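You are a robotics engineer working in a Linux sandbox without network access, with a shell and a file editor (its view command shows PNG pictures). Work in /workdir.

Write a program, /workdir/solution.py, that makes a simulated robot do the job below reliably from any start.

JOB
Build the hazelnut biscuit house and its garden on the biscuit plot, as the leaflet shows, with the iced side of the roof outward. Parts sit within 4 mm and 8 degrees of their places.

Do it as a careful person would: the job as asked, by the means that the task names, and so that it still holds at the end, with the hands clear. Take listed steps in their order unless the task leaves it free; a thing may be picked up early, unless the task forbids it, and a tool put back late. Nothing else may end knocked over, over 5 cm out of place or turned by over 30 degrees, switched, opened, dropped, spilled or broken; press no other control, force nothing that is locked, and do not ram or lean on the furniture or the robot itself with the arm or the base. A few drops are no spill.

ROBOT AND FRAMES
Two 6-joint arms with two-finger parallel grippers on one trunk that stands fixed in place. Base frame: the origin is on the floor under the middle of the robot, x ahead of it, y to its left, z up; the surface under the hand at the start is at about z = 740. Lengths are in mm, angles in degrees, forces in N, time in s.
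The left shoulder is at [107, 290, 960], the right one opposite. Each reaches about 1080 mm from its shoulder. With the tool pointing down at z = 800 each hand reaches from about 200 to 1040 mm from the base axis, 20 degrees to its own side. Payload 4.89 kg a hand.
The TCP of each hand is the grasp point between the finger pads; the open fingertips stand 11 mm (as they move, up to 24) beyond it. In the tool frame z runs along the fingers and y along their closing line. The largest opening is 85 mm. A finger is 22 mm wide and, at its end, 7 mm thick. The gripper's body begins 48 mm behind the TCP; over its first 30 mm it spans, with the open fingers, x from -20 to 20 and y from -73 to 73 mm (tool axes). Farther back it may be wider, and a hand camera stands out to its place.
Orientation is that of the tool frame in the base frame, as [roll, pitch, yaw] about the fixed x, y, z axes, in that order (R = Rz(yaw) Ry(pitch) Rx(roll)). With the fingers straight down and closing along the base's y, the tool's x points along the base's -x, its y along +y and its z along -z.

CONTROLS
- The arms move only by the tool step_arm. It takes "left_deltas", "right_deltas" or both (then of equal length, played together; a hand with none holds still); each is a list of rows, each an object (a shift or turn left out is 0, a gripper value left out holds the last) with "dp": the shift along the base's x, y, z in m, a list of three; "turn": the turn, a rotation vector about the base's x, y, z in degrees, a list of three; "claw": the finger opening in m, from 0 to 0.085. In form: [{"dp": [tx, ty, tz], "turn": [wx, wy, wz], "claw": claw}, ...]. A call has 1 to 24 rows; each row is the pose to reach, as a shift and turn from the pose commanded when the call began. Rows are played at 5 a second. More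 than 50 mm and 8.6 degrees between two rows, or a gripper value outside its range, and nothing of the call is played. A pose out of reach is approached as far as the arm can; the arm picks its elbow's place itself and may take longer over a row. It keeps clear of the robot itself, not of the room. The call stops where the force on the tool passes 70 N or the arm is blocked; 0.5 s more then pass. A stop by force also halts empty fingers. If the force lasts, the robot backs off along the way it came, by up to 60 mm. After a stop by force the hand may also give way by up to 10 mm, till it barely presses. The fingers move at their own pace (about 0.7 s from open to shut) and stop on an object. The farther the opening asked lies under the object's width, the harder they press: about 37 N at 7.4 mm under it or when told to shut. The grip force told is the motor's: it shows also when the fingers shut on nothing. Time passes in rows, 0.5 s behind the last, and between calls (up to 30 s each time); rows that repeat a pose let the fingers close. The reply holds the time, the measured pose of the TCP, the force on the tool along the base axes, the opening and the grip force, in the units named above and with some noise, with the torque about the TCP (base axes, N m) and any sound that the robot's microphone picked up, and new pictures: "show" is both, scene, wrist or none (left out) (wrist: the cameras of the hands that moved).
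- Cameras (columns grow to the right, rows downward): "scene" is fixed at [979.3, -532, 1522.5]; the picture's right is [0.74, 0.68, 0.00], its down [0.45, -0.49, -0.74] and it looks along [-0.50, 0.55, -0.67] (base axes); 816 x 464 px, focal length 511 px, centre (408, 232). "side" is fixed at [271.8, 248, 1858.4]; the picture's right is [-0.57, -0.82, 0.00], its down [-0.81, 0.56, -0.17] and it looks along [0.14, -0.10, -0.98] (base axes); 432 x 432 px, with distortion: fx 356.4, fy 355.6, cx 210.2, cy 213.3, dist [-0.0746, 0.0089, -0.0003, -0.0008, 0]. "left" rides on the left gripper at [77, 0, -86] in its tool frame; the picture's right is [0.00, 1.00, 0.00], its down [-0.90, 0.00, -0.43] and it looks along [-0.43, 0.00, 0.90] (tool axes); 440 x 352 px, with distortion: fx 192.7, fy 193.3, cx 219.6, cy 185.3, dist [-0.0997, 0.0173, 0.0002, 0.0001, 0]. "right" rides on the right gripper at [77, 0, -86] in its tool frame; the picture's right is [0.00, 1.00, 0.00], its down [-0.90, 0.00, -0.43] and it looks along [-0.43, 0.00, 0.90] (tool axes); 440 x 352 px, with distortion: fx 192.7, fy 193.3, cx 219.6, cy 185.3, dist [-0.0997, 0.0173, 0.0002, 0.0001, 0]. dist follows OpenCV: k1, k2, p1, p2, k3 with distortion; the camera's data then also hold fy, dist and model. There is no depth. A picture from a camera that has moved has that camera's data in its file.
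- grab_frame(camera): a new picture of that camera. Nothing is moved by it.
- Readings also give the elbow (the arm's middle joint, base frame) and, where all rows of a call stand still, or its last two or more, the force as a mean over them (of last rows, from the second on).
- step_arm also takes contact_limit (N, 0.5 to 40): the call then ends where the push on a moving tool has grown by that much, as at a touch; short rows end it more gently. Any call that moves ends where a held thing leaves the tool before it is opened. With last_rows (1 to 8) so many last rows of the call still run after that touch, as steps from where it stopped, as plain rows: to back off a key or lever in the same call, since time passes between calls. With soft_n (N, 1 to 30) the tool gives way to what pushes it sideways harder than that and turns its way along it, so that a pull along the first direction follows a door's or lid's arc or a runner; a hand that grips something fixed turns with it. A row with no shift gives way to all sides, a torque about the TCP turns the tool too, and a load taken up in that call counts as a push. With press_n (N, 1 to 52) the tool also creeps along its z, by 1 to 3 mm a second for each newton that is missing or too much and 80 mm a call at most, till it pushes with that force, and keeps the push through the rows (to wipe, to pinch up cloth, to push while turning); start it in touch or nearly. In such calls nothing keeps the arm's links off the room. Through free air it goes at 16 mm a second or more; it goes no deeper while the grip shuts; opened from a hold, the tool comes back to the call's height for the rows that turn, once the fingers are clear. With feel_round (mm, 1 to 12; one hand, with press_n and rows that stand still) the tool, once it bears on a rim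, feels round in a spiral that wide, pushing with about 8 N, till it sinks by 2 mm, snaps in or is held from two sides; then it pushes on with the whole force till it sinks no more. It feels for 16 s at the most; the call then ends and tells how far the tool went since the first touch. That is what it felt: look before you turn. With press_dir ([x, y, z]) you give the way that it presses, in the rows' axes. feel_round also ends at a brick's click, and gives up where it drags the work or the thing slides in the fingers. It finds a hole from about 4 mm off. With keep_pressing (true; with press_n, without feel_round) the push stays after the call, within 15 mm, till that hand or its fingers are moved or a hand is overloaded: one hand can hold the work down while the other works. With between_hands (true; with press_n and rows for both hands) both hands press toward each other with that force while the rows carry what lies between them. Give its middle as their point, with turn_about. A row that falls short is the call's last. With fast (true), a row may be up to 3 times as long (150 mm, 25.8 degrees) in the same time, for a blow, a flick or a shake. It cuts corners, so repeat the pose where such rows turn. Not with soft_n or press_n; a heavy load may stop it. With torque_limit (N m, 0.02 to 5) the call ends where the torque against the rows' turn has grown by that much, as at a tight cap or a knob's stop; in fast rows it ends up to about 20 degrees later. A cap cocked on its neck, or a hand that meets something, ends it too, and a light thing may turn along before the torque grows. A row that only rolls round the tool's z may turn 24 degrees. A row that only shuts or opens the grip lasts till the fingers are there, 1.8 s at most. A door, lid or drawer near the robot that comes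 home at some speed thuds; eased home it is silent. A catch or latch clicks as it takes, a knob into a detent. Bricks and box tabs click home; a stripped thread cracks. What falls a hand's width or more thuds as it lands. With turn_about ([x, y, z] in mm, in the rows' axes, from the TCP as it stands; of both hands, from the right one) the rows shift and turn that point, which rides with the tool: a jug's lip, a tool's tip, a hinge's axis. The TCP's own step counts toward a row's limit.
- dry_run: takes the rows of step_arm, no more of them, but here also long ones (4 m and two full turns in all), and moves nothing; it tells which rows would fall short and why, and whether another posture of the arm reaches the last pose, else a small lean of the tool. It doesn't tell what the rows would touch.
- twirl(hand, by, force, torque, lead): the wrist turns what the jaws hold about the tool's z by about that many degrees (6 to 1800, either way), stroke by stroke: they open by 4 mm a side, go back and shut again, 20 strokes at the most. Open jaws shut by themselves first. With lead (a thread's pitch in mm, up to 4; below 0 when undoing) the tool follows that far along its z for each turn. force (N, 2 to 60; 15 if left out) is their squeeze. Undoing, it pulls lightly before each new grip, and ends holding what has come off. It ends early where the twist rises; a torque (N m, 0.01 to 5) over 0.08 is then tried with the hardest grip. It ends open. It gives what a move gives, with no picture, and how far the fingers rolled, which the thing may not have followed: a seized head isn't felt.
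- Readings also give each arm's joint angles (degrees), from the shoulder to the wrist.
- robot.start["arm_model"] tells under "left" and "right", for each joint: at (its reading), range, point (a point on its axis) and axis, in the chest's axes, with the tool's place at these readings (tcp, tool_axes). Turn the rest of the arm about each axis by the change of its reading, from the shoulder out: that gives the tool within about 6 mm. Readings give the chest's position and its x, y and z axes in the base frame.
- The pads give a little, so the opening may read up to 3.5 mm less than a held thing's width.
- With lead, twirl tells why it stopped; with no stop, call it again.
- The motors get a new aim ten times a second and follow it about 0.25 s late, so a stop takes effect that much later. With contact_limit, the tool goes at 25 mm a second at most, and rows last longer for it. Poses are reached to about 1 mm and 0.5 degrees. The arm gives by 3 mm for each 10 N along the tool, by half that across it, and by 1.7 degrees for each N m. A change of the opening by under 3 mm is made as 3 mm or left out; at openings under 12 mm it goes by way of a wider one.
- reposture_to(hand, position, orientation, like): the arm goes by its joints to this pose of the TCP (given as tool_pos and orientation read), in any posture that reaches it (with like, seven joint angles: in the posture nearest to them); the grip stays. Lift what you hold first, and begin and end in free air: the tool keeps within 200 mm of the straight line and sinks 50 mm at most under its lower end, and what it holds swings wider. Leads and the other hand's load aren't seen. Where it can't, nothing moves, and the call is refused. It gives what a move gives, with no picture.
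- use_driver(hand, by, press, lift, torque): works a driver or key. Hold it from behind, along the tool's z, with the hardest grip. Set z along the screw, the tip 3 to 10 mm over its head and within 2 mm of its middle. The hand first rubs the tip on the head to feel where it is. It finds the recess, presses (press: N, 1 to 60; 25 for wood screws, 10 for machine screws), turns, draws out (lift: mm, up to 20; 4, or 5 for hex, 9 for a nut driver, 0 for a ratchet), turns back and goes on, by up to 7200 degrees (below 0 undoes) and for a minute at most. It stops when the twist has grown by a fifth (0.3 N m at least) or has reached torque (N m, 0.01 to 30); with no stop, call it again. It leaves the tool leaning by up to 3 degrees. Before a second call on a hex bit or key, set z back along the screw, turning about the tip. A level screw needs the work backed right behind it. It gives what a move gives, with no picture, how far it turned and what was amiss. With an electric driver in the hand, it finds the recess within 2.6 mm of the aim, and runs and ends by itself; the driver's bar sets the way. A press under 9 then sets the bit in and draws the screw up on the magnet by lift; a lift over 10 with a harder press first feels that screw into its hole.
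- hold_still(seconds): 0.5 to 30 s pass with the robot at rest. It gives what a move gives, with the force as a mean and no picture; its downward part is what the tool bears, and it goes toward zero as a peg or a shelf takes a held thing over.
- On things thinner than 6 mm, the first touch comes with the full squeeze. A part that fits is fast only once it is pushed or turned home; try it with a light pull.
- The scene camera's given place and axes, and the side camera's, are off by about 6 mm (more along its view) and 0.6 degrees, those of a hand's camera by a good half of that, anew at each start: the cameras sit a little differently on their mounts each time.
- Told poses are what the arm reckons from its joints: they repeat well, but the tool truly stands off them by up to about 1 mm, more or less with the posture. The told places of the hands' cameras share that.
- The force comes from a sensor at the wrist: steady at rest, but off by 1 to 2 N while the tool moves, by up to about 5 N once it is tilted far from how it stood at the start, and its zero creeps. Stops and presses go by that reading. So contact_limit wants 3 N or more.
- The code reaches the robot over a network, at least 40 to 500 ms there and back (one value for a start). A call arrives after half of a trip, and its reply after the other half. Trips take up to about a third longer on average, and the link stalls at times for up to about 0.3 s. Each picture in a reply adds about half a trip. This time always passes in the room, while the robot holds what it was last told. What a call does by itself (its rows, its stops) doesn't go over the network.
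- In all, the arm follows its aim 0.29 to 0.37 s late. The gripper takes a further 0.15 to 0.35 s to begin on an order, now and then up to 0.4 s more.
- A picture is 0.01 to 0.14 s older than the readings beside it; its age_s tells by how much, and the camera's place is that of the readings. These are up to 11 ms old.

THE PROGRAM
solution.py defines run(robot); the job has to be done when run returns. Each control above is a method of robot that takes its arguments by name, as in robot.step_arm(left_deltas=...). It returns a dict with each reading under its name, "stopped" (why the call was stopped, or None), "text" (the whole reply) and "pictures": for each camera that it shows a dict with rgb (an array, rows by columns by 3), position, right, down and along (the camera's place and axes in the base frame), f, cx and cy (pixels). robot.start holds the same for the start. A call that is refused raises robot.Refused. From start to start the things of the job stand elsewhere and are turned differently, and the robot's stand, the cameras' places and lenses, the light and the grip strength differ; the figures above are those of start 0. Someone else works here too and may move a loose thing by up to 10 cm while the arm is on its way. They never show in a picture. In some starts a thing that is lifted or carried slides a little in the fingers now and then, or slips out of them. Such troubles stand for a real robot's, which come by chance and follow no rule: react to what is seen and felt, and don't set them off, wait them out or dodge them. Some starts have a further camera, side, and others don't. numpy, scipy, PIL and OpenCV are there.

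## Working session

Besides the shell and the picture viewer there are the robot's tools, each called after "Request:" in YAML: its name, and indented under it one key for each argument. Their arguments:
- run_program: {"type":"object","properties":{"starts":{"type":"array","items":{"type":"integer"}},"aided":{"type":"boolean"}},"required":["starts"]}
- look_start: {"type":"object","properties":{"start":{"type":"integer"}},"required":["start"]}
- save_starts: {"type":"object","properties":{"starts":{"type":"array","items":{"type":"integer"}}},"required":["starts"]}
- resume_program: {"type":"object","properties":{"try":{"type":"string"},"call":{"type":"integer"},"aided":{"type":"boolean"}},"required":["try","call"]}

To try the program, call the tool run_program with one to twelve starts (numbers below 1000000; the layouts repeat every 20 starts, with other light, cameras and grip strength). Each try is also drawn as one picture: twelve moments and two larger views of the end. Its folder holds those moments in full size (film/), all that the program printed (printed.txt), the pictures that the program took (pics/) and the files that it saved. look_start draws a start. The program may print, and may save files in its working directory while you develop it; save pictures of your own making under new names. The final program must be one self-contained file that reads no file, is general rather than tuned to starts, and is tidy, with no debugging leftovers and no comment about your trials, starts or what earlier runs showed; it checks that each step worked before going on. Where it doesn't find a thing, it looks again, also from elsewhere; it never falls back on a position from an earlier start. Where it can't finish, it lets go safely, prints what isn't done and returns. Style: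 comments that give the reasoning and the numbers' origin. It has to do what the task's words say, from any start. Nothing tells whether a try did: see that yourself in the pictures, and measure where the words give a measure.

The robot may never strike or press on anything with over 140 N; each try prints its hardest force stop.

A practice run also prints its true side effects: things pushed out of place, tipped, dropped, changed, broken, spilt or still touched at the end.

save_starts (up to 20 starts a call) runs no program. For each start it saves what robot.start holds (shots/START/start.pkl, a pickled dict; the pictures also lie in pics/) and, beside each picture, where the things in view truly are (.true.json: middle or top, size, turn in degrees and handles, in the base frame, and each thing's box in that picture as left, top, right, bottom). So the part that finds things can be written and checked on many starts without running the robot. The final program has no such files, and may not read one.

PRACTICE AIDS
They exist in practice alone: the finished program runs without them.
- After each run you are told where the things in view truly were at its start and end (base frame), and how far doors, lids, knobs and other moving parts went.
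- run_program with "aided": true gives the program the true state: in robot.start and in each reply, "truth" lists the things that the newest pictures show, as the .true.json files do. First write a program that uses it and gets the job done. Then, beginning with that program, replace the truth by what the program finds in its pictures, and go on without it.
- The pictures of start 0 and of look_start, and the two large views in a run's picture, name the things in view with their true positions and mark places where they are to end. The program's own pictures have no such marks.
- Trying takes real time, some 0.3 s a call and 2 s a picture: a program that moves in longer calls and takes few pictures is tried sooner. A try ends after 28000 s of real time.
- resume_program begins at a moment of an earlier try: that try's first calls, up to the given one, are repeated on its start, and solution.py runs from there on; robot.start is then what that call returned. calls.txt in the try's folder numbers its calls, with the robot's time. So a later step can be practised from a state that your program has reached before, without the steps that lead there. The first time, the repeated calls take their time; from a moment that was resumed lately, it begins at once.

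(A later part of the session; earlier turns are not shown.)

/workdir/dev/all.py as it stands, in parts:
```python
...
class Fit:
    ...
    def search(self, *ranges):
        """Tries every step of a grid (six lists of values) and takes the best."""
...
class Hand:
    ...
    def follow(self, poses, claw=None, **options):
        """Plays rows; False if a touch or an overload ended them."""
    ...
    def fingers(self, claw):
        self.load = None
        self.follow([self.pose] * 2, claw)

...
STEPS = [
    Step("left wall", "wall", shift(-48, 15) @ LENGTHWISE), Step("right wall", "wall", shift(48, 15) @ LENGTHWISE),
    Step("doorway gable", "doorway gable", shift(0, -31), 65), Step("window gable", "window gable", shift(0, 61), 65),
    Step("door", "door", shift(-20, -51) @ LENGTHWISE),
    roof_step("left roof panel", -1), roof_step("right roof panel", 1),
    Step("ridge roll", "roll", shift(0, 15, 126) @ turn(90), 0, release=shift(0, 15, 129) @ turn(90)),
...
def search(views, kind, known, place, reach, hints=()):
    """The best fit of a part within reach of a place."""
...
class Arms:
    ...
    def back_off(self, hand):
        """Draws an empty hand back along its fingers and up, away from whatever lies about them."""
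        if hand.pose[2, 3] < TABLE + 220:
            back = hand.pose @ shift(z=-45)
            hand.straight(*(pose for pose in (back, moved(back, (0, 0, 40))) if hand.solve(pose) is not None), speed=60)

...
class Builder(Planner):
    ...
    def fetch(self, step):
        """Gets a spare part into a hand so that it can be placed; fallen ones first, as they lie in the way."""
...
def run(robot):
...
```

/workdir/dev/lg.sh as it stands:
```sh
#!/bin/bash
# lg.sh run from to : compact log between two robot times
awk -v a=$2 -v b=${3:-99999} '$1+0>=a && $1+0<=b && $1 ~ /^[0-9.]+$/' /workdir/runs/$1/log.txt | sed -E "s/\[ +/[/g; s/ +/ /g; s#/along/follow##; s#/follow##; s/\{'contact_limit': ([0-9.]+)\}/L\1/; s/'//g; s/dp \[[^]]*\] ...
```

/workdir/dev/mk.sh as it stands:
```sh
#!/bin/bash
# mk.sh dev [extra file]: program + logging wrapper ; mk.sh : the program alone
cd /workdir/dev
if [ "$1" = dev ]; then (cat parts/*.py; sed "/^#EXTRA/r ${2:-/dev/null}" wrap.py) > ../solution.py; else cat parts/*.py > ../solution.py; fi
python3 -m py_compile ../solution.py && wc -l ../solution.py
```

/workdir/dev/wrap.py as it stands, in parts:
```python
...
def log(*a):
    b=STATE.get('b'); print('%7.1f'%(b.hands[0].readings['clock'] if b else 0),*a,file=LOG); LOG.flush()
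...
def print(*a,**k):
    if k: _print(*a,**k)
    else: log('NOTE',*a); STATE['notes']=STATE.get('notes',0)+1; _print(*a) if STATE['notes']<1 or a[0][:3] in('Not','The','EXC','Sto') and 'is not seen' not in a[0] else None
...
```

```bash
cd /workdir/dev; cat t8.out; cat > gr.py <<'E'
# gr.py run... : grip sequences that needed several tries or failed
import sys,re,glob
for r in sys.argv[1:]:
  for d in sorted(glob.glob('/workdir/runs/'+r)):
    seq=[]; step=''
    for l in open(d+'/log.txt'):
        m=re.search(r'===== (.*)',l)
        if m: step=m.group(1)
        m=re.search(r'grip/fingers.* w (\S+) (\S+)',l)
        if m: seq.append('%s/%.0f'%(m.group(1),float(m.group(2)))); t=l.split()[0]; continue
        if seq:
            if len(seq)>3 or float(seq[-1].split('/')[0])>20: print(d[-7:],t,step,' '.join(seq[::2]))
            seq=[]
E
python3 gr.py '022*'
```

```text
(no output)
```

```bash
cd /workdir/dev; ps aux | grep t8 | head -3; cat t8.out; grep -n "not gripped" ../runs/022_start11/log.txt | head -2; W=170 ./lg.sh 022_start11 1380 1420 | head -40
```

```text
agent     6943  0.0  0.0   4320  2640 ?        S    12:21   0:00 grep t8
922: 1456.2 !!!!! TROUBLE the foot was not gripped
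923: 1456.2 NOTE Right fir foot: the foot was not gripped.
 1381.2 #564 picture 165 left find/look_about/views/view
 1381.2 #565 l along/follow 7 -> [704.9 105.6 902.9] [157.9 -20.8 -175.8] F [0.2 -0.4 1.2] w 84.8 0.0 
 1384.1 #566 picture 166 left find/look_about/views/view
 1384.1 #567 l along/follow 8 -> [704.4 226.9 902.9] [-157.6 -20.7 175.9] F [-0.4 -0.6 1. ] w 84.8 0.1 
 1387.3 #568 picture 167 left find/look_about/views/view
 1387.3 #569 l along/follow 8 -> [575.6 233.4 931.5] [-158.1 20.6 -176. ] F [0.1 -0.7 1.2] w 84.8 0.1 
 1390.4 #570 picture 168 left find/look_about/views/view
 1390.4 #571 l along/follow 8 -> [576.5 99.8 932.2] [157.7 20.8 175.7] F [1.7 -0.1 1.4] w 84.8 0.0 
 1393.5 #572 picture 169 left find/look_about/views/view
 1393.5 #573 l along/follow 7 -> [647.2 158.4 841.6] [-179.6 -0.1 179.9] F [0.2 -0.7 1.5] w 84.8 0.2 
 1403.4 #574 picture 170 left find/look_about/views/view
 1403.4 #575 l along/follow 14 -> [674.4 117.2 805.6] [-152.1 -21.4 124.8] F [-0.7 -0.1 0.9] w 84.8 0.1 
 1407.8 #576 picture 171 left find/look_about/views/view
 1407.8 #577 l along/follow 15 -> [584.9 168.8 855.6] [173.1 34. 78.2] F [-0.3 -0.4 0.8] w 84.8 0.1 
 1412.2 #578 picture 172 left find/look_about/views/view
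 1412.2 #579 l along/follow 22 -> [583.8 158. 855.2] [-180. 35.4 179.7] F [0.5 0.3 1. ] w 84.8 0.2 
 1418.2 #580 picture 173 left find/look_about/views/view
 1418.2 #581 l along/follow 8 -> [643.9 114.9 863.3] [159. -0.2 -179.6] F [-0.1 -0.9 1.3] w 84.8 0.1 
```

```bash
cd /workdir/dev; sed -i "s#grip/fingers\.\* w#fingers/follow.* w#; s#if m: seq.append#if m and 'grip' in l: seq.append#" gr.py; sed -n 905,922p ../runs/022_start11/log.txt | cut -c1-200; grep -c "grip/fingers" ../runs/022_start11/log.txt
```

```text
 1421.2   fit ['find', 'search', 'match'] foot 1 step [-0.1  -0.08  0.32  0.31 -0.23  0.99]  sup 0.34 seen 596
 1421.2   fit ['find', 'search', 'match'] foot 1 step [ 0.09  0.11  0.28 -0.37  0.18  0.7 ]  sup 0.34 seen 595
 1421.2   fit ['work', 'find', 'search'] foot 1 step [ 0.04  0.16 -1.51  0.    0.    0.13]  sup 0.59 seen 547
 1421.2 NOTE found foot [594. 159. 749.] up [ 0.04  0.98 -0.19] err [0.4 0.2 0. ] pictures to 174
 1421.2 ===== right fir foot
 1421.2    #583 l along/follow/follow 15 dp [-293.9  315.1  236.7]  -> [ 350.   429.5 1100. ] [179.8   0.2 179.6] F [ 0.  -0.8  0.8] w 84.8 0.0  
 1436.8 NOTE relay ('left', np.float64(42.0), array([0., 0., 1.]), array([500., 171., 816.]))
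 1436.8    #585 l along/follow/follow 15 dp [ 210.33 -333.6  -282.76]  -> [560.   95.6 817.2] [177.6 -11.7 105.3] F [-0.1 -0.2  0.9] w 56.0 0.1  
 1443.2    #586 picture 175 left seize/close_views/views/view
 1443.2    #587 l along/follow/follow 5 dp [87.42 22.68  3.83]  -> [647.9 118.7 821.3] [177.4 -10.8 104.9] F [-0.4 -0.9  0.8] w 56.0 0.1  
 1445.7    #588 picture 176 left seize/close_views/views/view
 1445.7   fit ['pick', 'seize', 'fit_spare'] foot 1 step [ 0.17  0.05  0.13 -0.01 -0.01  1.38]  sup 0.76 seen 149
 1445.7    #589 l along/follow/follow 6 dp [-52.85  30.78 -40.32]  -> [594.2 149.3 780.4] [177.7 -11.4 106. ] F [ 0.5 -0.3  1.3] w 56.0 0.1  
 1448.5    #590 l feel/follow/follow 4 dp [  0.67   2.96 -13.14] {'contact_limit': 5} -> [595.4 153.2 767.5] [177.5 -10.9 106.1] F [ 0.6 -0.5  1.7] w 56.0 0.2  
 1450.3    #591 l fingers/follow/follow 2 dp [0. 0. 0.]  -> [595.3 153.3 767.7] [177.5 -10.9 106.6] F [ 0.3 -0.1  1.1] w 45.2 13.0  
 1452.7    #592 l fingers/follow/follow 2 dp [0. 0. 0.]  -> [595.9 152.7 767.8] [177.5 -10.9 106.6] F [ 0.4 -0.3  1.6] w 56.4 0.0  
 1454.6    #593 l along/follow/follow 3 dp [-0.85 -3.22 13.18]  -> [594.5 149.3 780.4] [177.7 -11.3 106.1] F [ 0.3 -0.6  0.4] w 56.4 0.1  
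 1456.2 !!!!! TROUBLE the foot was not gripped
0
```

```bash
cd /workdir/dev; cat > gr.py <<'E'
# gr.py run... : finger sequences after a descent that needed several tries or were wide
import sys,re,glob
for r in sys.argv[1:]:
  for d in sorted(glob.glob('/workdir/runs/'+r)):
    seq=None; step=''; rel=''
    for l in open(d+'/log.txt'):
        m=re.search(r'===== (.*)',l)
        if m: step=m.group(1); rel=''
        m=re.search(r"NOTE relay \('\w+', (?:np.float64\()?([\d.]+)\)?, array\(\[ *(\S+?) *,",l)
        if m: rel='w%s t%s'%m.groups()
        if "'contact_limit': 5" in l: seq=[]; t=l.split()[0]; continue
        m=re.search(r'fingers/follow.* w (\S+) (\S+)',l)
        if m and seq is not None: seq.append('%s/%.0f'%(m.group(1),float(m.group(2)))); continue
        if seq:
            if len(seq)>3 or float(seq[-1].split('/')[0])>20: print(d[-7:],t,step,rel,' '.join(seq[::2]))
        seq=None
E
python3 gr.py '022*' | awk '!/door  5[12]/'; cat t8.out
```

```text
start11 252.9 right wall w74.0 t0. 74.0/2 74.0/5
start11 278.6 right wall w74.0 t0. 6.8/5
start11 649.4 left roof panel w83.2 t0.5 82.8/2 82.8/3 82.8/3 82.8/3 82.4/6
start11 689.1 left roof panel w83.2 t0.5 7.2/4
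start11 871.3 right roof panel w83.2 t-0.5 82.4/2 82.8/2 82.8/3 82.8/2 82.0/9
start11 915.2 right roof panel w83.2 t-0.5 7.2/5
start11 961.6 ridge roll  11.6/0 14.0/0 10.0/1 18.4/0 8.0/2 8.8/1 8.4/2 8.8/1 8.4/2 8.0/3
start11 1093.3 chimney  18.0/2 18.0/2 18.0/2 18.0/3
start11 1448.5 right fir foot w42.0 t0. 45.2/13
start11 1476.3 right fir foot w42.0 t0. 43.6/8
start11 1497.9 right fir foot w42.0 t0. 6.8/19
start11 1621.9 right fir foot w42.0 t0. 43.2/9
start11 1641.7 right fir foot w42.0 t0. 7.2/4
start11 2472.5 left side fence w60.0 t0. 58.8/0 57.6/0 56.8/0 56.8/0 56.0/0 74.0/0
start11 2516.5 left side fence w60.0 t0. 60.0/2 59.6/4
start11 2640.5 left side fence w60.0 t0. 60.0/3 60.0/3 60.0/4
start11 2676.9 left side fence w60.0 t0. 6.8/4
start11 2868.6 left gate post  12.0/2 11.6/2 11.6/2 11.6/2 11.6/8
start11 2969.5 left gate post  12.0/1 12.0/2 12.0/2 12.0/3
start11 3218.8 right gate post w12.0 t0.5 12.0/1 12.0/2 12.0/2 12.0/1 12.0/9
start12 1689.1 window gable w54.5 t-0.5 53.3/2 53.3/3 55.5/1 52.7/3 52.7/3 52.4/2 52.4/4
start12 1729.0 window gable w54.5 t-0.5 6.8/10
start12 2662.4 door w7.0 t0. 5.6/4
start13 200.0 left wall w7.0 t0. 6.8/6
start13 475.7 door  54.3/7
start13 555.5 door  54.3/6
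start13 635.9 door  54.3/6
start13 716.8 door  54.3/6
start13 797.4 door  54.3/7
start13 878.7 door  54.3/6
start13 955.9 door  54.3/7
start13 1034.3 door  54.3/8
start13 1113.7 door  54.3/6
start13 1194.2 chimney  17.9/1 16.8/2 16.8/2 16.8/3
start13 2066.8 left fir crown  74.0/0 74.0/0 73.2/0 72.4/0 72.4/0 83.2/0
start13 2105.3 left fir crown  75.7/3 75.7/4
start13 2317.7 right fir crown w52.0 t-0.5 59.1/0 50.8/2 50.8/3 50.8/3 50.1/4
start13 2358.6 right fir crown w52.0 t-0.5 6.8/6
start13 2477.3 left side fence w60.0 t0. 60.1/2 59.5/3 58.0/30
start13 2559.0 left side fence w60.0 t-0.5 59.5/3 59.5/3 59.5/3 59.5/3 59.1/4
start13 2661.0 left side fence w60.0 t-0.5 59.5/4
start13 2747.8 left side fence w60.0 t-0.5 59.5/3 59.5/4
start13 2768.0 left side fence w60.0 t-0.5 6.8/27
start13 2895.9 left side fence w60.0 t0. 59.5/4 59.1/3 59.1/3 59.1/5
start13 2925.8 left side fence w60.0 t0. 6.8/26
_start2 1486.3 door w28.0 t0. 27.6/4
_start2 1507.6 door w28.0 t0. 6.9/18
_start2 1557.5 chimney  18.0/2 18.0/2 18.0/2 18.0/3
_start2 2048.2 right fir foot  54.9/3 54.9/3 54.3/5
_start2 2145.1 right fir foot w42.0 t0. 43.5/8
_start2 2167.9 right fir foot w42.0 t0. 6.9/17
_start4 535.2 ridge roll  11.5/1 10.7/1 10.5/2 8.8/8
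_start4 862.6 ridge roll  11.1/0 10.1/0 10.1/0 8.4/0 8.8/0 8.0/0 26.0/0
_start4 1049.8 ridge roll  11.1/0 10.5/0 10.5/0 8.8/0 7.6/0 6.7/0 26.0/0
_start4 1171.7 ridge roll  11.1/0 10.1/0 10.1/0 8.4/0 8.8/0 8.0/0 26.0/0
_start4 1938.5 right fir crown w52.0 t0.5 51.7/4
_start4 2066.8 right fir crown w52.0 t0. 51.7/4
_start4 2141.5 right fir crown w52.0 t0. 51.7/4 51.7/4
_start4 2259.4 right fir crown w52.0 t0.5 51.7/4
_start4 2286.4 right fir crown w52.0 t0.5 6.7/29
_start4 2437.0 right fir foot  45.1/20
_start4 2464.5 right fir foot  44.1/13
_start4 2492.9 right fir foot  43.7/7
_start4 2586.2 right fir foot  43.3/10
_start4 2691.3 right fir foot  43.3/10
_start4 2786.0 right fir foot  43.3/9
_start4 2880.7 right fir foot  43.3/9
_start4 2975.1 right fir foot  43.7/12
_start4 3325.2 left gate post  12.0/1 12.0/2 12.0/3
_start5 172.8 left wall w65.0 t0.5 64.5/4 64.5/4
_start5 251.4 left wall w65.0 t0.5 63.9/2 63.9/1 62.4/0 61.5/0 61.5/0 60.9/0 79.5/0
_start5 295.0 left wall w65.0 t-0.5 63.3/0 62.4/1 62.1/1 61.2/0 61.2/1 79.2/0
_start5 334.6 left wall w65.0 t0. 64.8/6
_start5 352.1 left wall w65.0 t0. 6.9/37
_start5 1291.5 door  54.3/6
_start5 1384.2 door w28.0 t0. 27.9/5
_start5 1406.3 door w28.0 t0. 6.3/5
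_start5 2215.4 chimney w18.0 t0. 25.2/1 17.7/4
_start5 2481.8 chimney w18.0 t0. 18.0/1 26.4/1 16.5/1 16.5/4
_start5 2513.6 chimney w18.0 t0. 18.3/5
_start5 2773.9 chimney w18.0 t0. 17.7/1 16.8/1 16.5/7
_start5 2993.1 left fir foot w52.0 t0.5 51.6/5
_start5 3088.5 left fir foot w52.0 t0.5 51.6/4
_start5 3184.2 left fir foot w52.0 t0.5 51.6/4
_start5 3280.0 left fir foot w52.0 t0.5 51.6/4
_start5 3375.4 left fir foot w52.0 t0.5 51.6/5
_start5 3467.0 left fir foot w52.0 t0.5 51.6/4
_start6 453.0 doorway gable w50.0 t0. 49.6/4
_start6 475.1 doorway gable w50.0 t0. 6.7/28
_start6 1057.1 right roof panel w17.6 t0.5 6.7/25
_start6 1939.3 left front fence w60.0 t0. 59.5/4 59.5/3 59.5/4
_start6 1971.9 left front fence w60.0 t0. 6.7/7
_start6 2588.8 left gate post  12.2/2 12.2/2 12.2/3
_start6 2761.8 left gate post w12.0 t-0.5 10.9/0 10.9/0 9.6/0 9.6/0 9.3/0 8.3/0 26.2/0
_start6 2816.4 left gate post w12.0 t-0.5 10.9/0 10.9/0 9.9/0 9.9/0 8.0/0 8.0/0 25.9/0
_start6 2870.8 left gate post w12.0 t0. 11.2/0 11.2/0 9.9/0 8.0/0 8.3/0 8.3/0 25.6/0
_start6 2932.7 left gate post w12.0 t0.5 10.9/0 10.9/0 9.9/0 9.9/0 8.0/0 7.7/0 25.6/0
_start6 2994.7 left gate post w12.0 t0. 11.5/0 10.2/0 9.3/0 8.3/0 9.0/0 8.0/0 25.9/0
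_start6 3052.7 left gate post w12.0 t0. 11.2/0 10.2/0 9.0/0 9.6/0 7.7/0 6.7/0 25.9/0
_start6 3131.1 left gate post w12.0 t-0.5 11.5/0 10.2/0 9.3/0 8.0/0 8.3/0 6.7/0 25.6/0
_start6 3187.3 right gate post  12.2/1 11.5/2 11.5/3
_start6 3373.9 right gate post  11.5/0 11.5/2 11.5/3
_start9 405.0 door  54.5/5
_start9 492.6 door  54.5/6
_start9 582.2 door  54.5/6
_start9 668.7 door  54.5/7
_start9 756.0 door  54.5/5
_start9 843.3 door  54.5/6
_start9 925.6 door  54.5/6
_start9 1003.6 door w28.0 t0. 27.5/4
_start9 1019.2 door w28.0 t0. 6.8/28
_start9 1340.9 right roof panel w17.6 t-0.5 6.8/7
_start9 1374.6 ridge roll  11.5/0 11.2/2 10.8/2 10.5/2 12.8/1 9.5/0 9.5/0 9.2/0 8.5/0 26.5/0
_start9 1420.5 ridge roll  11.2/0 10.5/0 10.5/0 9.5/2 9.2/2 9.2/2 9.2/2 9.5/2 9.5/3
```

```bash
cd /workdir/runs; ls 022_start5; ls; grep -il "dent" 0*/*.txt | head -20; cat ../dev/t8.out
```

```text
calls.txt
events.pkl
film
film.png
log.txt
pics
printed.txt
solution.py
002_start1
003_start1
004_start1
005_start1
006_start1
006_start21
007_start2
007_start3
007_start4
007_start5
007_start6
007_start7
008_start1
009_start10
009_start11
009_start12
009_start13
009_start14
009_start15
009_start8
009_start9
010_start0
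010_start11
010_start3
010_start9
011_start0
011_start3
011_start9
012_start0
012_start13
012_start3
013_start13
013_start9
014_start0
014_start3
014_start9
015_start0
015_start9
016_start3
016_start9
017_start0
017_start3
017_start9
018_start0
018_start1
018_start11
018_start12
018_start13
018_start2
018_start3
018_start4
018_start5
018_start6
018_start7
018_start9
019_start7
020_start2
021_start13
021_start3
021_start9
022_start11
022_start12
022_start13
022_start2
022_start4
022_start5
022_start6
022_start9
```

```bash
cd /workdir/dev; W=150 ./lg.sh 022_start11 955 1000 | grep -v picture | cut -c1-130; W=150 ./lg.sh 022_start5 172 183; W=150 ./lg.sh 022_start4 2066 2075;  W=150 ./lg.sh 022_start13 2477 2493; W=150 ./lg.sh 022_start5 352 358
```

```text
 956.5 #398 l along/follow 5 -> [374.9 220.3 844.1] [-179.8 -0.1 89.8] F [0.1 0.2 0.6] w 25.6 0.0 
 959.0 #400 l along/follow 5 -> [420.8 255.7 803. ] [179.7 -0.1 89.8] F [-0.6 0.3 0.8] w 25.6 0.0 
 961.6 #401 l feel/follow 5 L5 -> [421. 255.7 784.4] [-179.9 0.3 89.8] F [0.2 0.6 0.5] w 25.6 0.1 
 963.6 #402 l fingers/follow 2 -> [421. 255.7 784.5] [-179.9 0.3 89.8] F [-0.1 0.6 0.8] w 11.6 0.0 
 965.4 #403 l fingers/follow 2 -> [421. 255.7 784.5] [-179.9 0.3 89.8] F [-0.4 0.2 0.6] w 25.6 0.0 
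 967.1 #404 l fingers/follow 2 -> [420.9 255.7 784.6] [-179.9 0.3 89.3] F [-0.3 0.5 0.4] w 14.0 0.1 stopped in row 2 (left hand): 
 969.4 #405 l fingers/follow 2 -> [420.9 255.7 784.6] [-179.9 0.3 89.3] F [-0.3 0.4 0.5] w 25.6 0.0 
 971.2 #406 l fingers/follow 2 -> [420.9 255.7 784.5] [-179.9 0.3 89.3] F [0. 0.1 0.3] w 10.0 0.6 
 973.2 #407 l fingers/follow 2 -> [420.9 255.7 784.6] [-179.9 0.3 89.3] F [-0.3 0.2 0.2] w 26.0 0.0 
 974.9 #408 l fingers/follow 2 -> [420.9 255.7 784.6] [-179.9 0.3 89.3] F [-0.3 0.1 0.3] w 18.4 0.4 stopped in row 2 (left hand): 
 977.0 #409 l fingers/follow 2 -> [420.9 255.7 784.6] [-179.9 0.3 89.3] F [-0.3 0.3 0.8] w 25.6 0.0 
 978.8 #410 l fingers/follow 2 -> [420.9 255.7 784.5] [-179.9 0.3 89.3] F [0. 0.3 0.3] w 8.0 1.8 
 980.5 #411 l fingers/follow 2 -> [420.9 255.7 784.6] [-179.9 0.3 89.3] F [0. 0.4 0.5] w 26.0 0.0 
 982.5 #412 l fingers/follow 2 -> [420.9 255.7 784.6] [-179.9 0.3 89.3] F [-0.1 0.2 0.5] w 8.8 1.1 
 984.2 #413 l fingers/follow 2 -> [420.9 255.7 784.6] [-179.9 0.3 89.3] F [-0.2 0.2 0.5] w 25.6 0.1 
 986.0 #414 l fingers/follow 2 -> [420.9 255.7 784.5] [-179.9 0.3 89.3] F [-0.1 0.2 0.6] w 8.4 1.6 
 987.8 #415 l fingers/follow 2 -> [420.9 255.7 784.5] [-179.9 0.3 89.3] F [0. 0.4 0.5] w 26.0 0.0 
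 989.5 #416 l fingers/follow 2 -> [420.9 255.7 784.5] [-179.9 0.2 89.3] F [0.2 0.2 0.7] w 8.8 1.1 
 991.3 #417 l fingers/follow 2 -> [420.9 255.7 784.5] [-179.9 0.3 89.3] F [0.1 0.4 0.6] w 25.6 0.1 
 993.1 #418 l fingers/follow 2 -> [420.9 255.7 784.5] [-179.9 0.3 89.3] F [-0.2 0.3 0.8] w 8.4 1.7 
 995.0 #419 l fingers/follow 2 -> [420.9 255.7 784.5] [-179.9 0.3 89.3] F [-0.3 0.7 0.4] w 26.0 0.1 
 997.0 #420 l fingers/follow 2 -> [420.9 255.7 784.5] [-179.9 0.3 89.3] F [-0.1 0.3 0.6] w 8.0 2.8 
 998.8 #421 l along/follow 4 -> [420.7 255.5 814.9] [-179.9 0.3 89.3] F [-0.1 0.3 0. ] w 8.0 2.5 
 172.8 #74 r feel/follow 4 L5 -> [652.5 -23.1 780.2] [179.7 27.7 162.7] F [0. 0.3 1.4] w 79.2 0.0 
 174.3 #75 r fingers/follow 2 -> [652.4 -23. 780. ] [179.8 27.7 162.7] F [-0.2 0.8 1.2] w 64.5 3.5 
 175.9 #76 r fingers/follow 2 -> [652.4 -23. 780. ] [179.8 27.7 162.7] F [0.1 0.9 1.1] w 79.2 0.1 
 177.5 #77 r fingers/follow 2 -> [652.4 -23. 780.1] [179.8 27.7 162.7] F [0.2 0.5 2.1] w 64.5 3.7 
 179.2 #78 r along/follow 4 -> [652.7 -22.9 810.2] [179.8 27.7 162.7] F [-0.2 0.8 0.1] w 63.3 0.1 
 181.2 !!!!! TROUBLE the wall slipped out of the fingers
 181.2 NOTE Left wall: the wall slipped out of the fingers.
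 181.2 #79 r fingers/follow 2 -> [652.7 -22.9 810.2] [179.8 27.7 162.7] F [-0.1 0.7 0.4] w 68.1 0.0 
 182.7 #80 r along/follow 9 -> [632.5 -16.9 890.3] [179.8 27.7 162.7] F [0.7 1.1 0.4] w 68.1 0.1 
 2066.8 #748 r feel/follow 4 L5 -> [398.1 -76.4 781.6] [-178.7 -6. 178.4] F [-0.2 -0.6 1.2] w 66.4 0.0 
 2068.7 #749 r fingers/follow 2 -> [398.2 -76.4 782.1] [-178.9 -5.9 178.4] F [-0.4 -0.5 2.8] w 51.7 4.0 
 2070.6 #750 r along/follow 4 -> [397.7 -76.5 811.4] [-178.8 -5.9 178.4] F [0.5 -1. 0.1] w 50.4 0.1 stopped in row 4 (right hand): the held thing left
 2072.5 !!!!! TROUBLE the crown slipped out of the fingers
 2072.5 NOTE Right fir crown: the crown slipped out of the fingers.
 2072.5 #751 r fingers/follow 2 -> [397.8 -76.5 811.5] [-178.8 -6. 178.4] F [0.5 -0.9 -0.1] w 55.2 0.1 
 2074.3 #752 r along/follow 9 -> [402.4 -75.7 896.6] [-178.8 -5.9 178.4] F [0.3 -0.5 -0.1] w 55.2 0.1 
 2477.3 #1010 l feel/follow 4 L5 -> [583. 97. 764.4] [175.8 13.2 70.9] F [-0.9 -1.5 -0.1] w 74.0 0.0 
 2478.8 #1011 l fingers/follow 2 -> [582.6 97. 764.7] [175.8 13.2 71. ] F [-0.8 -1.7 -0.4] w 60.1 2.3 stopped in row 2 (left hand): the held thing lef
 2481.2 #1012 l fingers/follow 2 -> [582.6 97. 764.7] [175.8 13.2 71. ] F [-0.4 -1.9 -0.4] w 74.4 0.1 
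 2482.8 #1013 l fingers/follow 2 -> [582.5 97. 764.8] [175.8 13.2 71. ] F [-0.6 -1.6 -0.1] w 59.5 3.3 
 2484.3 #1014 l fingers/follow 2 -> [582.5 97. 764.7] [175.8 13.2 71. ] F [-0.6 -1.6 -0.4] w 74.4 0.0 
 2485.9 #1015 l fingers/follow 2 -> [582.3 97.3 765.1] [175.8 13.2 71. ] F [-0.4 -1.1 0.1] w 58.0 29.5 
 2489.2 #1016 l along/follow 4 -> [582. 97.3 771.9] [175.8 13.2 71. ] F [-1.1 -0.9 -1.4] w 59.1 4.6 stopped in row 1 (left hand): the held thing left 
 2490.1 !!!!! TROUBLE the fence slipped out of the fingers
 2490.1 NOTE Left side fence: the fence slipped out of the fingers.
 2490.1 #1017 l fingers/follow 2 -> [582.1 97.3 771.8] [175.8 13.2 71. ] F [-0.6 -1.1 -1.3] w 64.0 0.1 
 2491.5 #1018 l along/follow 9 -> [582.1 108.2 856. ] [175.8 13.2 71. ] F [-0.6 -0.9 -0.7] w 64.0 0.1 
 352.1 #165 l feel/follow 12 L5 -> [700.6 -22.3 824. ] [-134.1 0.9 179.2] F [-2.6 1. 2.2] w 21.3 0.0 
 355.3 #166 l fingers/follow 2 -> [700.7 -22.4 824. ] [-134.3 0.8 179.2] F [-2.5 0.7 2.6] w 6.9 36.8 
 356.8 #167 r fingers/follow 2 -> [654.8 -46.9 819.4] [135.2 0.4 180. ] F [-2.1 -1.8 0.9] w 79.5 0.1 
```

```bash
cd /workdir/dev; cat > gr2.py <<'E'
import sys,re,glob
name=sys.argv[1]
for r in sys.argv[2:]:
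  for d in sorted(glob.glob('/workdir/runs/'+r)):
    seq=None; step=''
    try: f=open(d+'/log.txt')
    except: continue
    out=''
    for l in f:
        m=re.search(r'===== (.*)',l)
        if m: step=m.group(1)
        if name not in step: continue
        m=re.search(r'#\d+ . (\S+) .* w (\S+) (\S+)',l)
        if m and float(m.group(2))<float(19 if name=='chimney' else 13): out+=' %s%s/%s'%('g' if 'fingers' in m.group(1) else '',m.group(2),m.group(3))
    if out: print(d[-11:],out[:150])
E
python3 gr2.py roll '01[4-9]*' '02*'; cat t8.out; grep -h -i -E "dent|broke|crush|spoil" ../runs/02*/printed.txt ../runs/01[4-9]*/printed.txt | head
```

```text
/014_start3  g10.5/1.8 g10.5/1.6 g9.9/2.9 9.9/3.4
/014_start9  g10.5/2.8 10.5/2.7
/017_start0  g8.8/6.1 8.8/6.1 9.5/0.0
/017_start3  g8.8/6.7 8.8/7.0 8.8/7.0 8.8/6.9
/017_start9  g8.8/8.4 8.8/8.0 8.8/8.4 8.8/8.2
021_start13  g11.6/1.1 g11.6/0.5 g9.6/7.1 9.6/6.8 9.6/7.1 9.6/6.9
/021_start9  g11.2/0.5 g10.8/1.8 g9.5/7.0 9.5/7.2 9.5/7.0 9.5/7.1
022_start11  g11.6/0.0 g10.0/0.6 g8.0/1.8 g8.8/1.1 g8.4/1.6 g8.8/1.1 g8.4/1.7 g8.0/2.8 8.0/2.5 8.0/2.4 8.0/2.6
/022_start4  g11.5/0.6 g10.7/1.3 g10.5/1.9 g8.8/8.0 8.8/7.6 12.4/0.0 g12.4/0.0 g11.1/0.0 g10.1/0.0 g10.1/0.0 g8.4/0.1 g8.8/0.1 g8.0/0.1 g11.1/0.0 g10.5/0.0 g10.5/
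/022_start9  g11.5/0.3 g11.2/1.5 g10.8/1.9 g10.5/2.2 g12.8/1.2 g9.5/0.0 g9.5/0.1 g9.2/0.1 g8.5/0.1 g11.2/0.0 g10.5/0.2 g10.5/0.0 g9.5/1.6 g9.2/2.2 g9.2/1.8 g9.2/2
```

```bash
cd /workdir/runs; grep -h -E "#(404|408) " 022_start11/log.txt | cut -c1-420; grep -n -E "^ *40[2-5]\b" 022_start11/calls.txt | cut -c1-300; cat 022_start11/printed.txt | tail -5; grep -h " 12.8 1.2" 022_start9/log.txt | cut -c1-400; cat ../dev/t8.out; grep -h -o "stopped in row.*" 02*/log.txt | sed -E 's/[0-9.]+/N/g' | cut -c1-150 | sort | uniq -c | sort -rn | head -20
```

```text
  967.1    #404 l fingers/follow/follow 2 dp [0. 0. 0.]  -> [420.9 255.7 784.6] [-179.9    0.3   89.3] F [-0.3  0.5  0.4] w 14.0 0.1 stopped in row 2 (left hand): the held thing left the tool; the commanded pose is now the measured one 
  974.9    #408 l fingers/follow/follow 2 dp [0. 0. 0.]  -> [420.9 255.7 784.6] [-179.9    0.3   89.3] F [-0.3  0.1  0.3] w 18.4 0.4 stopped in row 2 (left hand): the held thing left the tool; the commanded pose is now the measured one 
402:402 965.4 s step_arm
403:403 967.1 s step_arm
404:404 969.4 s step_arm
405:405 971.2 s step_arm
The house and its garden are built.
given up ['left fir crown']
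 1387.9    #662 l fingers/follow/follow 2 dp [0. 0. 0.]  -> [370.  205.4 783.5] [180.    0.1  89.9] F [ 0.5 -0.7 -0.2] w 12.8 1.2 stopped in row 2 (left hand): the held thing left the tool; the commanded pose is now the measured one 
    225 stopped in row N (left hand): the force on the tool changed by as much as was asked; the commanded pose now lies on the row's line, as far along as th
     77 stopped in row N (right hand): the force on the tool changed by as much as was asked; the commanded pose now lies on the row's line, as far along as t
     11 stopped in row N (left hand): the arm was blocked (forearm on something outside); the commanded pose is now the measured one 
      9 stopped in row N (left hand): the held thing left the tool; the commanded pose is now the measured one 
      9 stopped in row N (left hand): the arm was blocked; the commanded pose is now the measured one 
      7 stopped in row N (right hand): the held thing left the tool; the commanded pose is now the measured one 
```

```bash
cd /workdir/dev; cat > ex_grip.py <<'E'
# grip statistics
ASKS={'roll':[.8,1.0,1.2]*5,'post':[.8,1.0,1.2,1.4]*3,'chimney':[.8,1.0,1.2,1.4]*3,'door':[1.0,1.2]*5,'foot':[1.4]*8,'fence':[1.7]*8,'wall':[1.7]*8}
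def grip(b,hand,kind,grasp):
    out=[]
    for u in ASKS[kind]:
        hand.fingers(grasp.width-u); s='%.1f:%.1f/%.1f%s'%(u,hand.opening,hand.squeeze,'!' if hand.readings['stopped'] else '')
        hand.follow([hand.pose]*2); out.append(s+('>%.1f'%hand.squeeze)); hand.fingers(grasp.open)
    log('NOTE GRIPS',kind,' '.join(out)); return False
Builder.grip=grip
def work(b):
    for kind in ASKS:
        step=[s for s in STEPS if s.kind==kind][0]
        try: b.fetch(step)
        except Trouble: pass
        for h in b.hands: b.back_off(h)
Builder.work=work
E
./mk.sh dev ex_grip.py; sleep 60; cat t8.out
```

```text
2213 ../solution.py
```

Request:
run_program:
  starts: [4,5,9,11,13]

```text
start 4: the program ran to its end; ended at 635 s after 322 calls; force stops 0; side effects: none; picture: runs/023_start4/film.png
truly, at the start (base frame, mm): biscuit plot middle [536.0, -92.0, 750.0], turned -175.0 degrees; biscuit wall middle [380.0, -381.0, 785.0], turned -81.0 degrees; window gable middle [632.0, -342.0, 808.0], turned -81.0 degrees; roof panel middle [532.0, -358.0, 796.0], turned 76.0 degrees; fir tree foot middle [580.0, 286.0, 775.0], turned -92.0 degrees; fir tree crown middle [631.0, 284.0, 786.0], turned -92.0 degrees; gate post middle [429.0, 321.0, 776.0], turned -92.0 degrees; biscuit wall middle [431.0, -373.0, 785.0], turned -81.0 degrees; doorway gable middle [582.0, -350.0, 808.0], turned -81.0 degrees; roof panel middle [481.0, -365.0, 796.0], turned 76.0 degrees; fir tree foot middle [577.0, 186.0, 775.0], turned -92.0 degrees; fir tree crown middle [628.0, 184.0, 786.0], turned -92.0 degrees; gate post middle [378.0, 323.0, 776.0], turned -92.0 degrees; biscuit fence middle [529.0, 288.0, 768.0], turned -92.0 degrees; biscuit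 fence middle [526.0, 188.0, 768.0], turned -92.0 degrees; biscuit fence middle [478.0, 289.0, 768.0], turned -92.0 degrees
truly, at the end (base frame, mm): biscuit plot middle [536.0, -92.0, 750.0], turned -175.0 degrees; biscuit wall middle [380.0, -381.0, 785.0], turned -81.0 degrees; window gable middle [632.0, -342.0, 808.0], turned -81.0 degrees; roof panel middle [532.0, -358.0, 796.0], turned 75.0 degrees; fir tree foot middle [580.0, 286.0, 775.0], turned -92.0 degrees; fir tree crown middle [631.0, 284.0, 786.0], turned -92.0 degrees; gate post middle [428.0, 321.0, 776.0], turned -92.0 degrees; biscuit wall middle [431.0, -373.0, 785.0], turned -81.0 degrees; doorway gable middle [582.0, -350.0, 808.0], turned -81.0 degrees; roof panel middle [481.0, -365.0, 796.0], turned 75.0 degrees; fir tree foot middle [577.0, 186.0, 775.0], turned -92.0 degrees; fir tree crown middle [628.0, 184.0, 786.0], turned -92.0 degrees; gate post middle [377.0, 323.0, 776.0], turned -92.0 degrees; biscuit fence middle [529.0, 288.0, 768.0], turned -92.0 degrees; biscuit fence middle [526.0, 188.0, 768.0], turned -92.0 degrees; biscuit fence middle [478.0, 289.0, 768.0], turned -92.0 degrees
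Not done: left wall, right wall, doorway gable, window gable, door, left roof panel, right roof panel, ridge roll, chimney, left fir foot, right fir foot, left fir crown, right fir crown, left side fence, right side fence, left front fence, right front fence, left gate post, right gate post.

start 5: the program ran to its end; ended at 548 s after 323 calls; force stops 0; side effects: none; picture: runs/023_start5/film.png
truly, at the start (base frame, mm): biscuit plot middle [687.0, -68.0, 750.0], turned -96.0 degrees; biscuit wall middle [520.0, -381.0, 785.0], turned -86.0 degrees; window gable middle [774.0, -365.0, 808.0], turned -86.0 degrees; roof panel middle [672.0, -371.0, 796.0], turned 71.0 degrees; fir tree foot middle [725.0, 285.0, 775.0], turned -90.0 degrees; fir tree crown middle [776.0, 285.0, 786.0], turned -90.0 degrees; gate post middle [572.0, 315.0, 776.0], turned -90.0 degrees; biscuit wall middle [571.0, -378.0, 785.0], turned -86.0 degrees; doorway gable middle [723.0, -368.0, 808.0], turned -86.0 degrees; roof panel middle [622.0, -374.0, 796.0], turned 71.0 degrees; fir tree foot middle [725.0, 185.0, 775.0], turned -90.0 degrees; fir tree crown middle [776.0, 185.0, 786.0], turned -90.0 degrees; gate post middle [521.0, 315.0, 776.0], turned -90.0 degrees; biscuit fence middle [674.0, 285.0, 768.0], turned -90.0 degrees; biscuit fence middle [674.0, 185.0, 768.0], turned -90.0 degrees; biscuit fence middle [623.0, 285.0, 768.0], turned -90.0 degrees
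truly, at the end (base frame, mm): biscuit plot middle [687.0, -68.0, 750.0], turned -96.0 degrees; biscuit wall middle [520.0, -381.0, 785.0], turned -87.0 degrees; window gable middle [774.0, -365.0, 808.0], turned -86.0 degrees; roof panel middle [673.0, -371.0, 796.0], turned 70.0 degrees; fir tree foot middle [725.0, 285.0, 775.0], turned -90.0 degrees; fir tree crown middle [776.0, 285.0, 786.0], turned -90.0 degrees; gate post middle [571.0, 316.0, 776.0], turned -90.0 degrees; biscuit wall middle [571.0, -378.0, 785.0], turned -86.0 degrees; doorway gable middle [724.0, -368.0, 808.0], turned -86.0 degrees; roof panel middle [622.0, -374.0, 796.0], turned 70.0 degrees; fir tree foot middle [725.0, 185.0, 775.0], turned -90.0 degrees; fir tree crown middle [776.0, 185.0, 786.0], turned -90.0 degrees; gate post middle [521.0, 315.0, 776.0], turned -90.0 degrees; biscuit fence middle [675.0, 285.0, 768.0], turned -91.0 degrees; biscuit fence middle [674.0, 185.0, 768.0], turned -90.0 degrees; biscuit fence middle [623.0, 285.0, 768.0], turned -90.0 degrees
Not done: left wall, right wall, doorway gable, window gable, door, left roof panel, right roof panel, ridge roll, chimney, left fir foot, right fir foot, left fir crown, right fir crown, left side fence, right side fence, left front fence, right front fence, left gate post, right gate post.

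start 9: the program ran to its end; ended at 517 s after 323 calls; force stops 0; side effects: none; picture: runs/023_start9/film.png
truly, at the start (base frame, mm): biscuit plot middle [498.0, -70.0, 750.0], turned -90.0 degrees; biscuit wall middle [369.0, -391.0, 785.0], turned -89.0 degrees; window gable middle [624.0, -385.0, 808.0], turned -89.0 degrees; roof panel middle [522.0, -387.0, 796.0], turned 68.0 degrees; fir tree foot middle [574.0, 285.0, 775.0], turned -90.0 degrees; fir tree crown middle [625.0, 285.0, 786.0], turned -90.0 degrees; gate post middle [421.0, 315.0, 776.0], turned -90.0 degrees; biscuit wall middle [420.0, -389.0, 785.0], turned -89.0 degrees; doorway gable middle [573.0, -386.0, 808.0], turned -89.0 degrees; roof panel middle [471.0, -388.0, 796.0], turned 68.0 degrees; fir tree foot middle [574.0, 185.0, 775.0], turned -90.0 degrees; fir tree crown middle [625.0, 185.0, 786.0], turned -90.0 degrees; gate post middle [370.0, 315.0, 776.0], turned -90.0 degrees; biscuit fence middle [523.0, 285.0, 768.0], turned -90.0 degrees; biscuit fence middle [523.0, 185.0, 768.0], turned -90.0 degrees; biscuit fence middle [472.0, 285.0, 768.0], turned -90.0 degrees
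truly, at the end (base frame, mm): biscuit plot middle [498.0, -70.0, 750.0], turned -90.0 degrees; biscuit wall middle [369.0, -391.0, 785.0], turned -89.0 degrees; window gable middle [624.0, -385.0, 808.0], turned -89.0 degrees; roof panel middle [522.0, -387.0, 796.0], turned 68.0 degrees; fir tree foot middle [573.0, 285.0, 775.0], turned -90.0 degrees; fir tree crown middle [625.0, 285.0, 786.0], turned -90.0 degrees; gate post middle [421.0, 315.0, 776.0], turned -90.0 degrees; biscuit wall middle [420.0, -389.0, 785.0], turned -89.0 degrees; doorway gable middle [573.0, -386.0, 808.0], turned -89.0 degrees; roof panel middle [471.0, -388.0, 796.0], turned 68.0 degrees; fir tree foot middle [574.0, 185.0, 775.0], turned -90.0 degrees; fir tree crown middle [625.0, 185.0, 786.0], turned -90.0 degrees; gate post middle [370.0, 315.0, 776.0], turned -90.0 degrees; biscuit fence middle [523.0, 285.0, 768.0], turned -90.0 degrees; biscuit fence middle [523.0, 185.0, 768.0], turned -90.0 degrees; biscuit fence middle [472.0, 285.0, 768.0], turned -90.0 degrees
Not done: left wall, right wall, doorway gable, window gable, door, left roof panel, right roof panel, ridge roll, chimney, left fir foot, right fir foot, left fir crown, right fir crown, left side fence, right side fence, left front fence, right front fence, left gate post, right gate post.

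start 11: the program ran to its end; ended at 618 s after 323 calls; force stops 0; side effects: none; picture: runs/023_start11/film.png
truly, at the start (base frame, mm): biscuit plot middle [611.0, -32.0, 750.0], turned -92.0 degrees; biscuit wall middle [420.0, -333.0, 785.0], turned -86.0 degrees; window gable middle [674.0, -314.0, 808.0], turned -86.0 degrees; roof panel middle [572.0, -322.0, 796.0], turned 71.0 degrees; fir tree foot middle [625.0, 335.0, 775.0], turned -90.0 degrees; fir tree crown middle [676.0, 335.0, 786.0], turned -90.0 degrees; gate post middle [472.0, 365.0, 776.0], turned -90.0 degrees; biscuit wall middle [470.0, -330.0, 785.0], turned -86.0 degrees; doorway gable middle [623.0, -318.0, 808.0], turned -86.0 degrees; roof panel middle [521.0, -326.0, 796.0], turned 71.0 degrees; fir tree foot middle [625.0, 235.0, 775.0], turned -90.0 degrees; fir tree crown middle [676.0, 235.0, 786.0], turned -90.0 degrees; gate post middle [421.0, 365.0, 776.0], turned -90.0 degrees; biscuit fence middle [574.0, 335.0, 768.0], turned -90.0 degrees; biscuit fence middle [574.0, 235.0, 768.0], turned -90.0 degrees; biscuit fence middle [523.0, 335.0, 768.0], turned -90.0 degrees
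truly, at the end (base frame, mm): biscuit plot middle [611.0, -32.0, 750.0], turned -92.0 degrees; biscuit wall middle [421.0, -334.0, 785.0], turned -86.0 degrees; window gable middle [674.0, -314.0, 808.0], turned -86.0 degrees; roof panel middle [573.0, -322.0, 796.0], turned 71.0 degrees; fir tree foot middle [624.0, 335.0, 775.0], turned -90.0 degrees; fir tree crown middle [676.0, 335.0, 786.0], turned -90.0 degrees; gate post middle [472.0, 364.0, 776.0], turned -90.0 degrees; biscuit wall middle [471.0, -330.0, 785.0], turned -86.0 degrees; doorway gable middle [623.0, -318.0, 808.0], turned -86.0 degrees; roof panel middle [522.0, -326.0, 796.0], turned 71.0 degrees; fir tree foot middle [625.0, 235.0, 775.0], turned -90.0 degrees; fir tree crown middle [676.0, 235.0, 786.0], turned -90.0 degrees; gate post middle [421.0, 365.0, 776.0], turned -90.0 degrees; biscuit fence middle [574.0, 335.0, 768.0], turned -90.0 degrees; biscuit fence middle [574.0, 235.0, 768.0], turned -90.0 degrees; biscuit fence middle [523.0, 335.0, 768.0], turned -90.0 degrees
Not done: left wall, right wall, doorway gable, window gable, door, left roof panel, right roof panel, ridge roll, chimney, left fir foot, right fir foot, left fir crown, right fir crown, left side fence, right side fence, left front fence, right front fence, left gate post, right gate post.

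start 13: the program ran to its end; ended at 547 s after 323 calls; force stops 0; side effects: none; picture: runs/023_start13/film.png
truly, at the start (base frame, mm): biscuit plot middle [613.0, -87.0, 750.0], turned -89.0 degrees; biscuit wall middle [471.0, -348.0, 785.0], turned -90.0 degrees; window gable middle [726.0, -348.0, 808.0], turned -90.0 degrees; roof panel middle [624.0, -348.0, 796.0], turned 67.0 degrees; fir tree foot middle [673.0, 283.0, 775.0], turned -88.0 degrees; fir tree crown middle [724.0, 285.0, 786.0], turned -88.0 degrees; gate post middle [519.0, 308.0, 776.0], turned -88.0 degrees; biscuit wall middle [522.0, -348.0, 785.0], turned -90.0 degrees; doorway gable middle [675.0, -348.0, 808.0], turned -90.0 degrees; roof panel middle [573.0, -348.0, 796.0], turned 67.0 degrees; fir tree foot middle [677.0, 183.0, 775.0], turned -88.0 degrees; fir tree crown middle [728.0, 185.0, 786.0], turned -88.0 degrees; gate post middle [468.0, 306.0, 776.0], turned -88.0 degrees; biscuit fence middle [622.0, 282.0, 768.0], turned -88.0 degrees; biscuit fence middle [626.0, 182.0, 768.0], turned -88.0 degrees; biscuit fence middle [571.0, 280.0, 768.0], turned -88.0 degrees
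truly, at the end (base frame, mm): biscuit plot middle [613.0, -87.0, 750.0], turned -89.0 degrees; biscuit wall middle [471.0, -348.0, 785.0], turned -90.0 degrees; window gable middle [726.0, -348.0, 808.0], turned -90.0 degrees; roof panel middle [624.0, -348.0, 796.0], turned 67.0 degrees; fir tree foot middle [673.0, 284.0, 775.0], turned -87.0 degrees; fir tree crown middle [724.0, 285.0, 786.0], turned -88.0 degrees; gate post middle [520.0, 308.0, 776.0], turned -88.0 degrees; biscuit wall middle [522.0, -348.0, 785.0], turned -90.0 degrees; doorway gable middle [675.0, -348.0, 808.0], turned -90.0 degrees; roof panel middle [573.0, -348.0, 796.0], turned 67.0 degrees; fir tree foot middle [677.0, 183.0, 775.0], turned -88.0 degrees; fir tree crown middle [728.0, 185.0, 786.0], turned -88.0 degrees; gate post middle [468.0, 306.0, 776.0], turned -88.0 degrees; biscuit fence middle [622.0, 282.0, 768.0], turned -88.0 degrees; biscuit fence middle [626.0, 182.0, 768.0], turned -88.0 degrees; biscuit fence middle [571.0, 280.0, 768.0], turned -88.0 degrees
Not done: left wall, right wall, doorway gable, window gable, door, left roof panel, right roof panel, ridge roll, chimney, left fir foot, right fir foot, left fir crown, right fir crown, left side fence, right side fence, left front fence, right front fence, left gate post, right gate post.
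```

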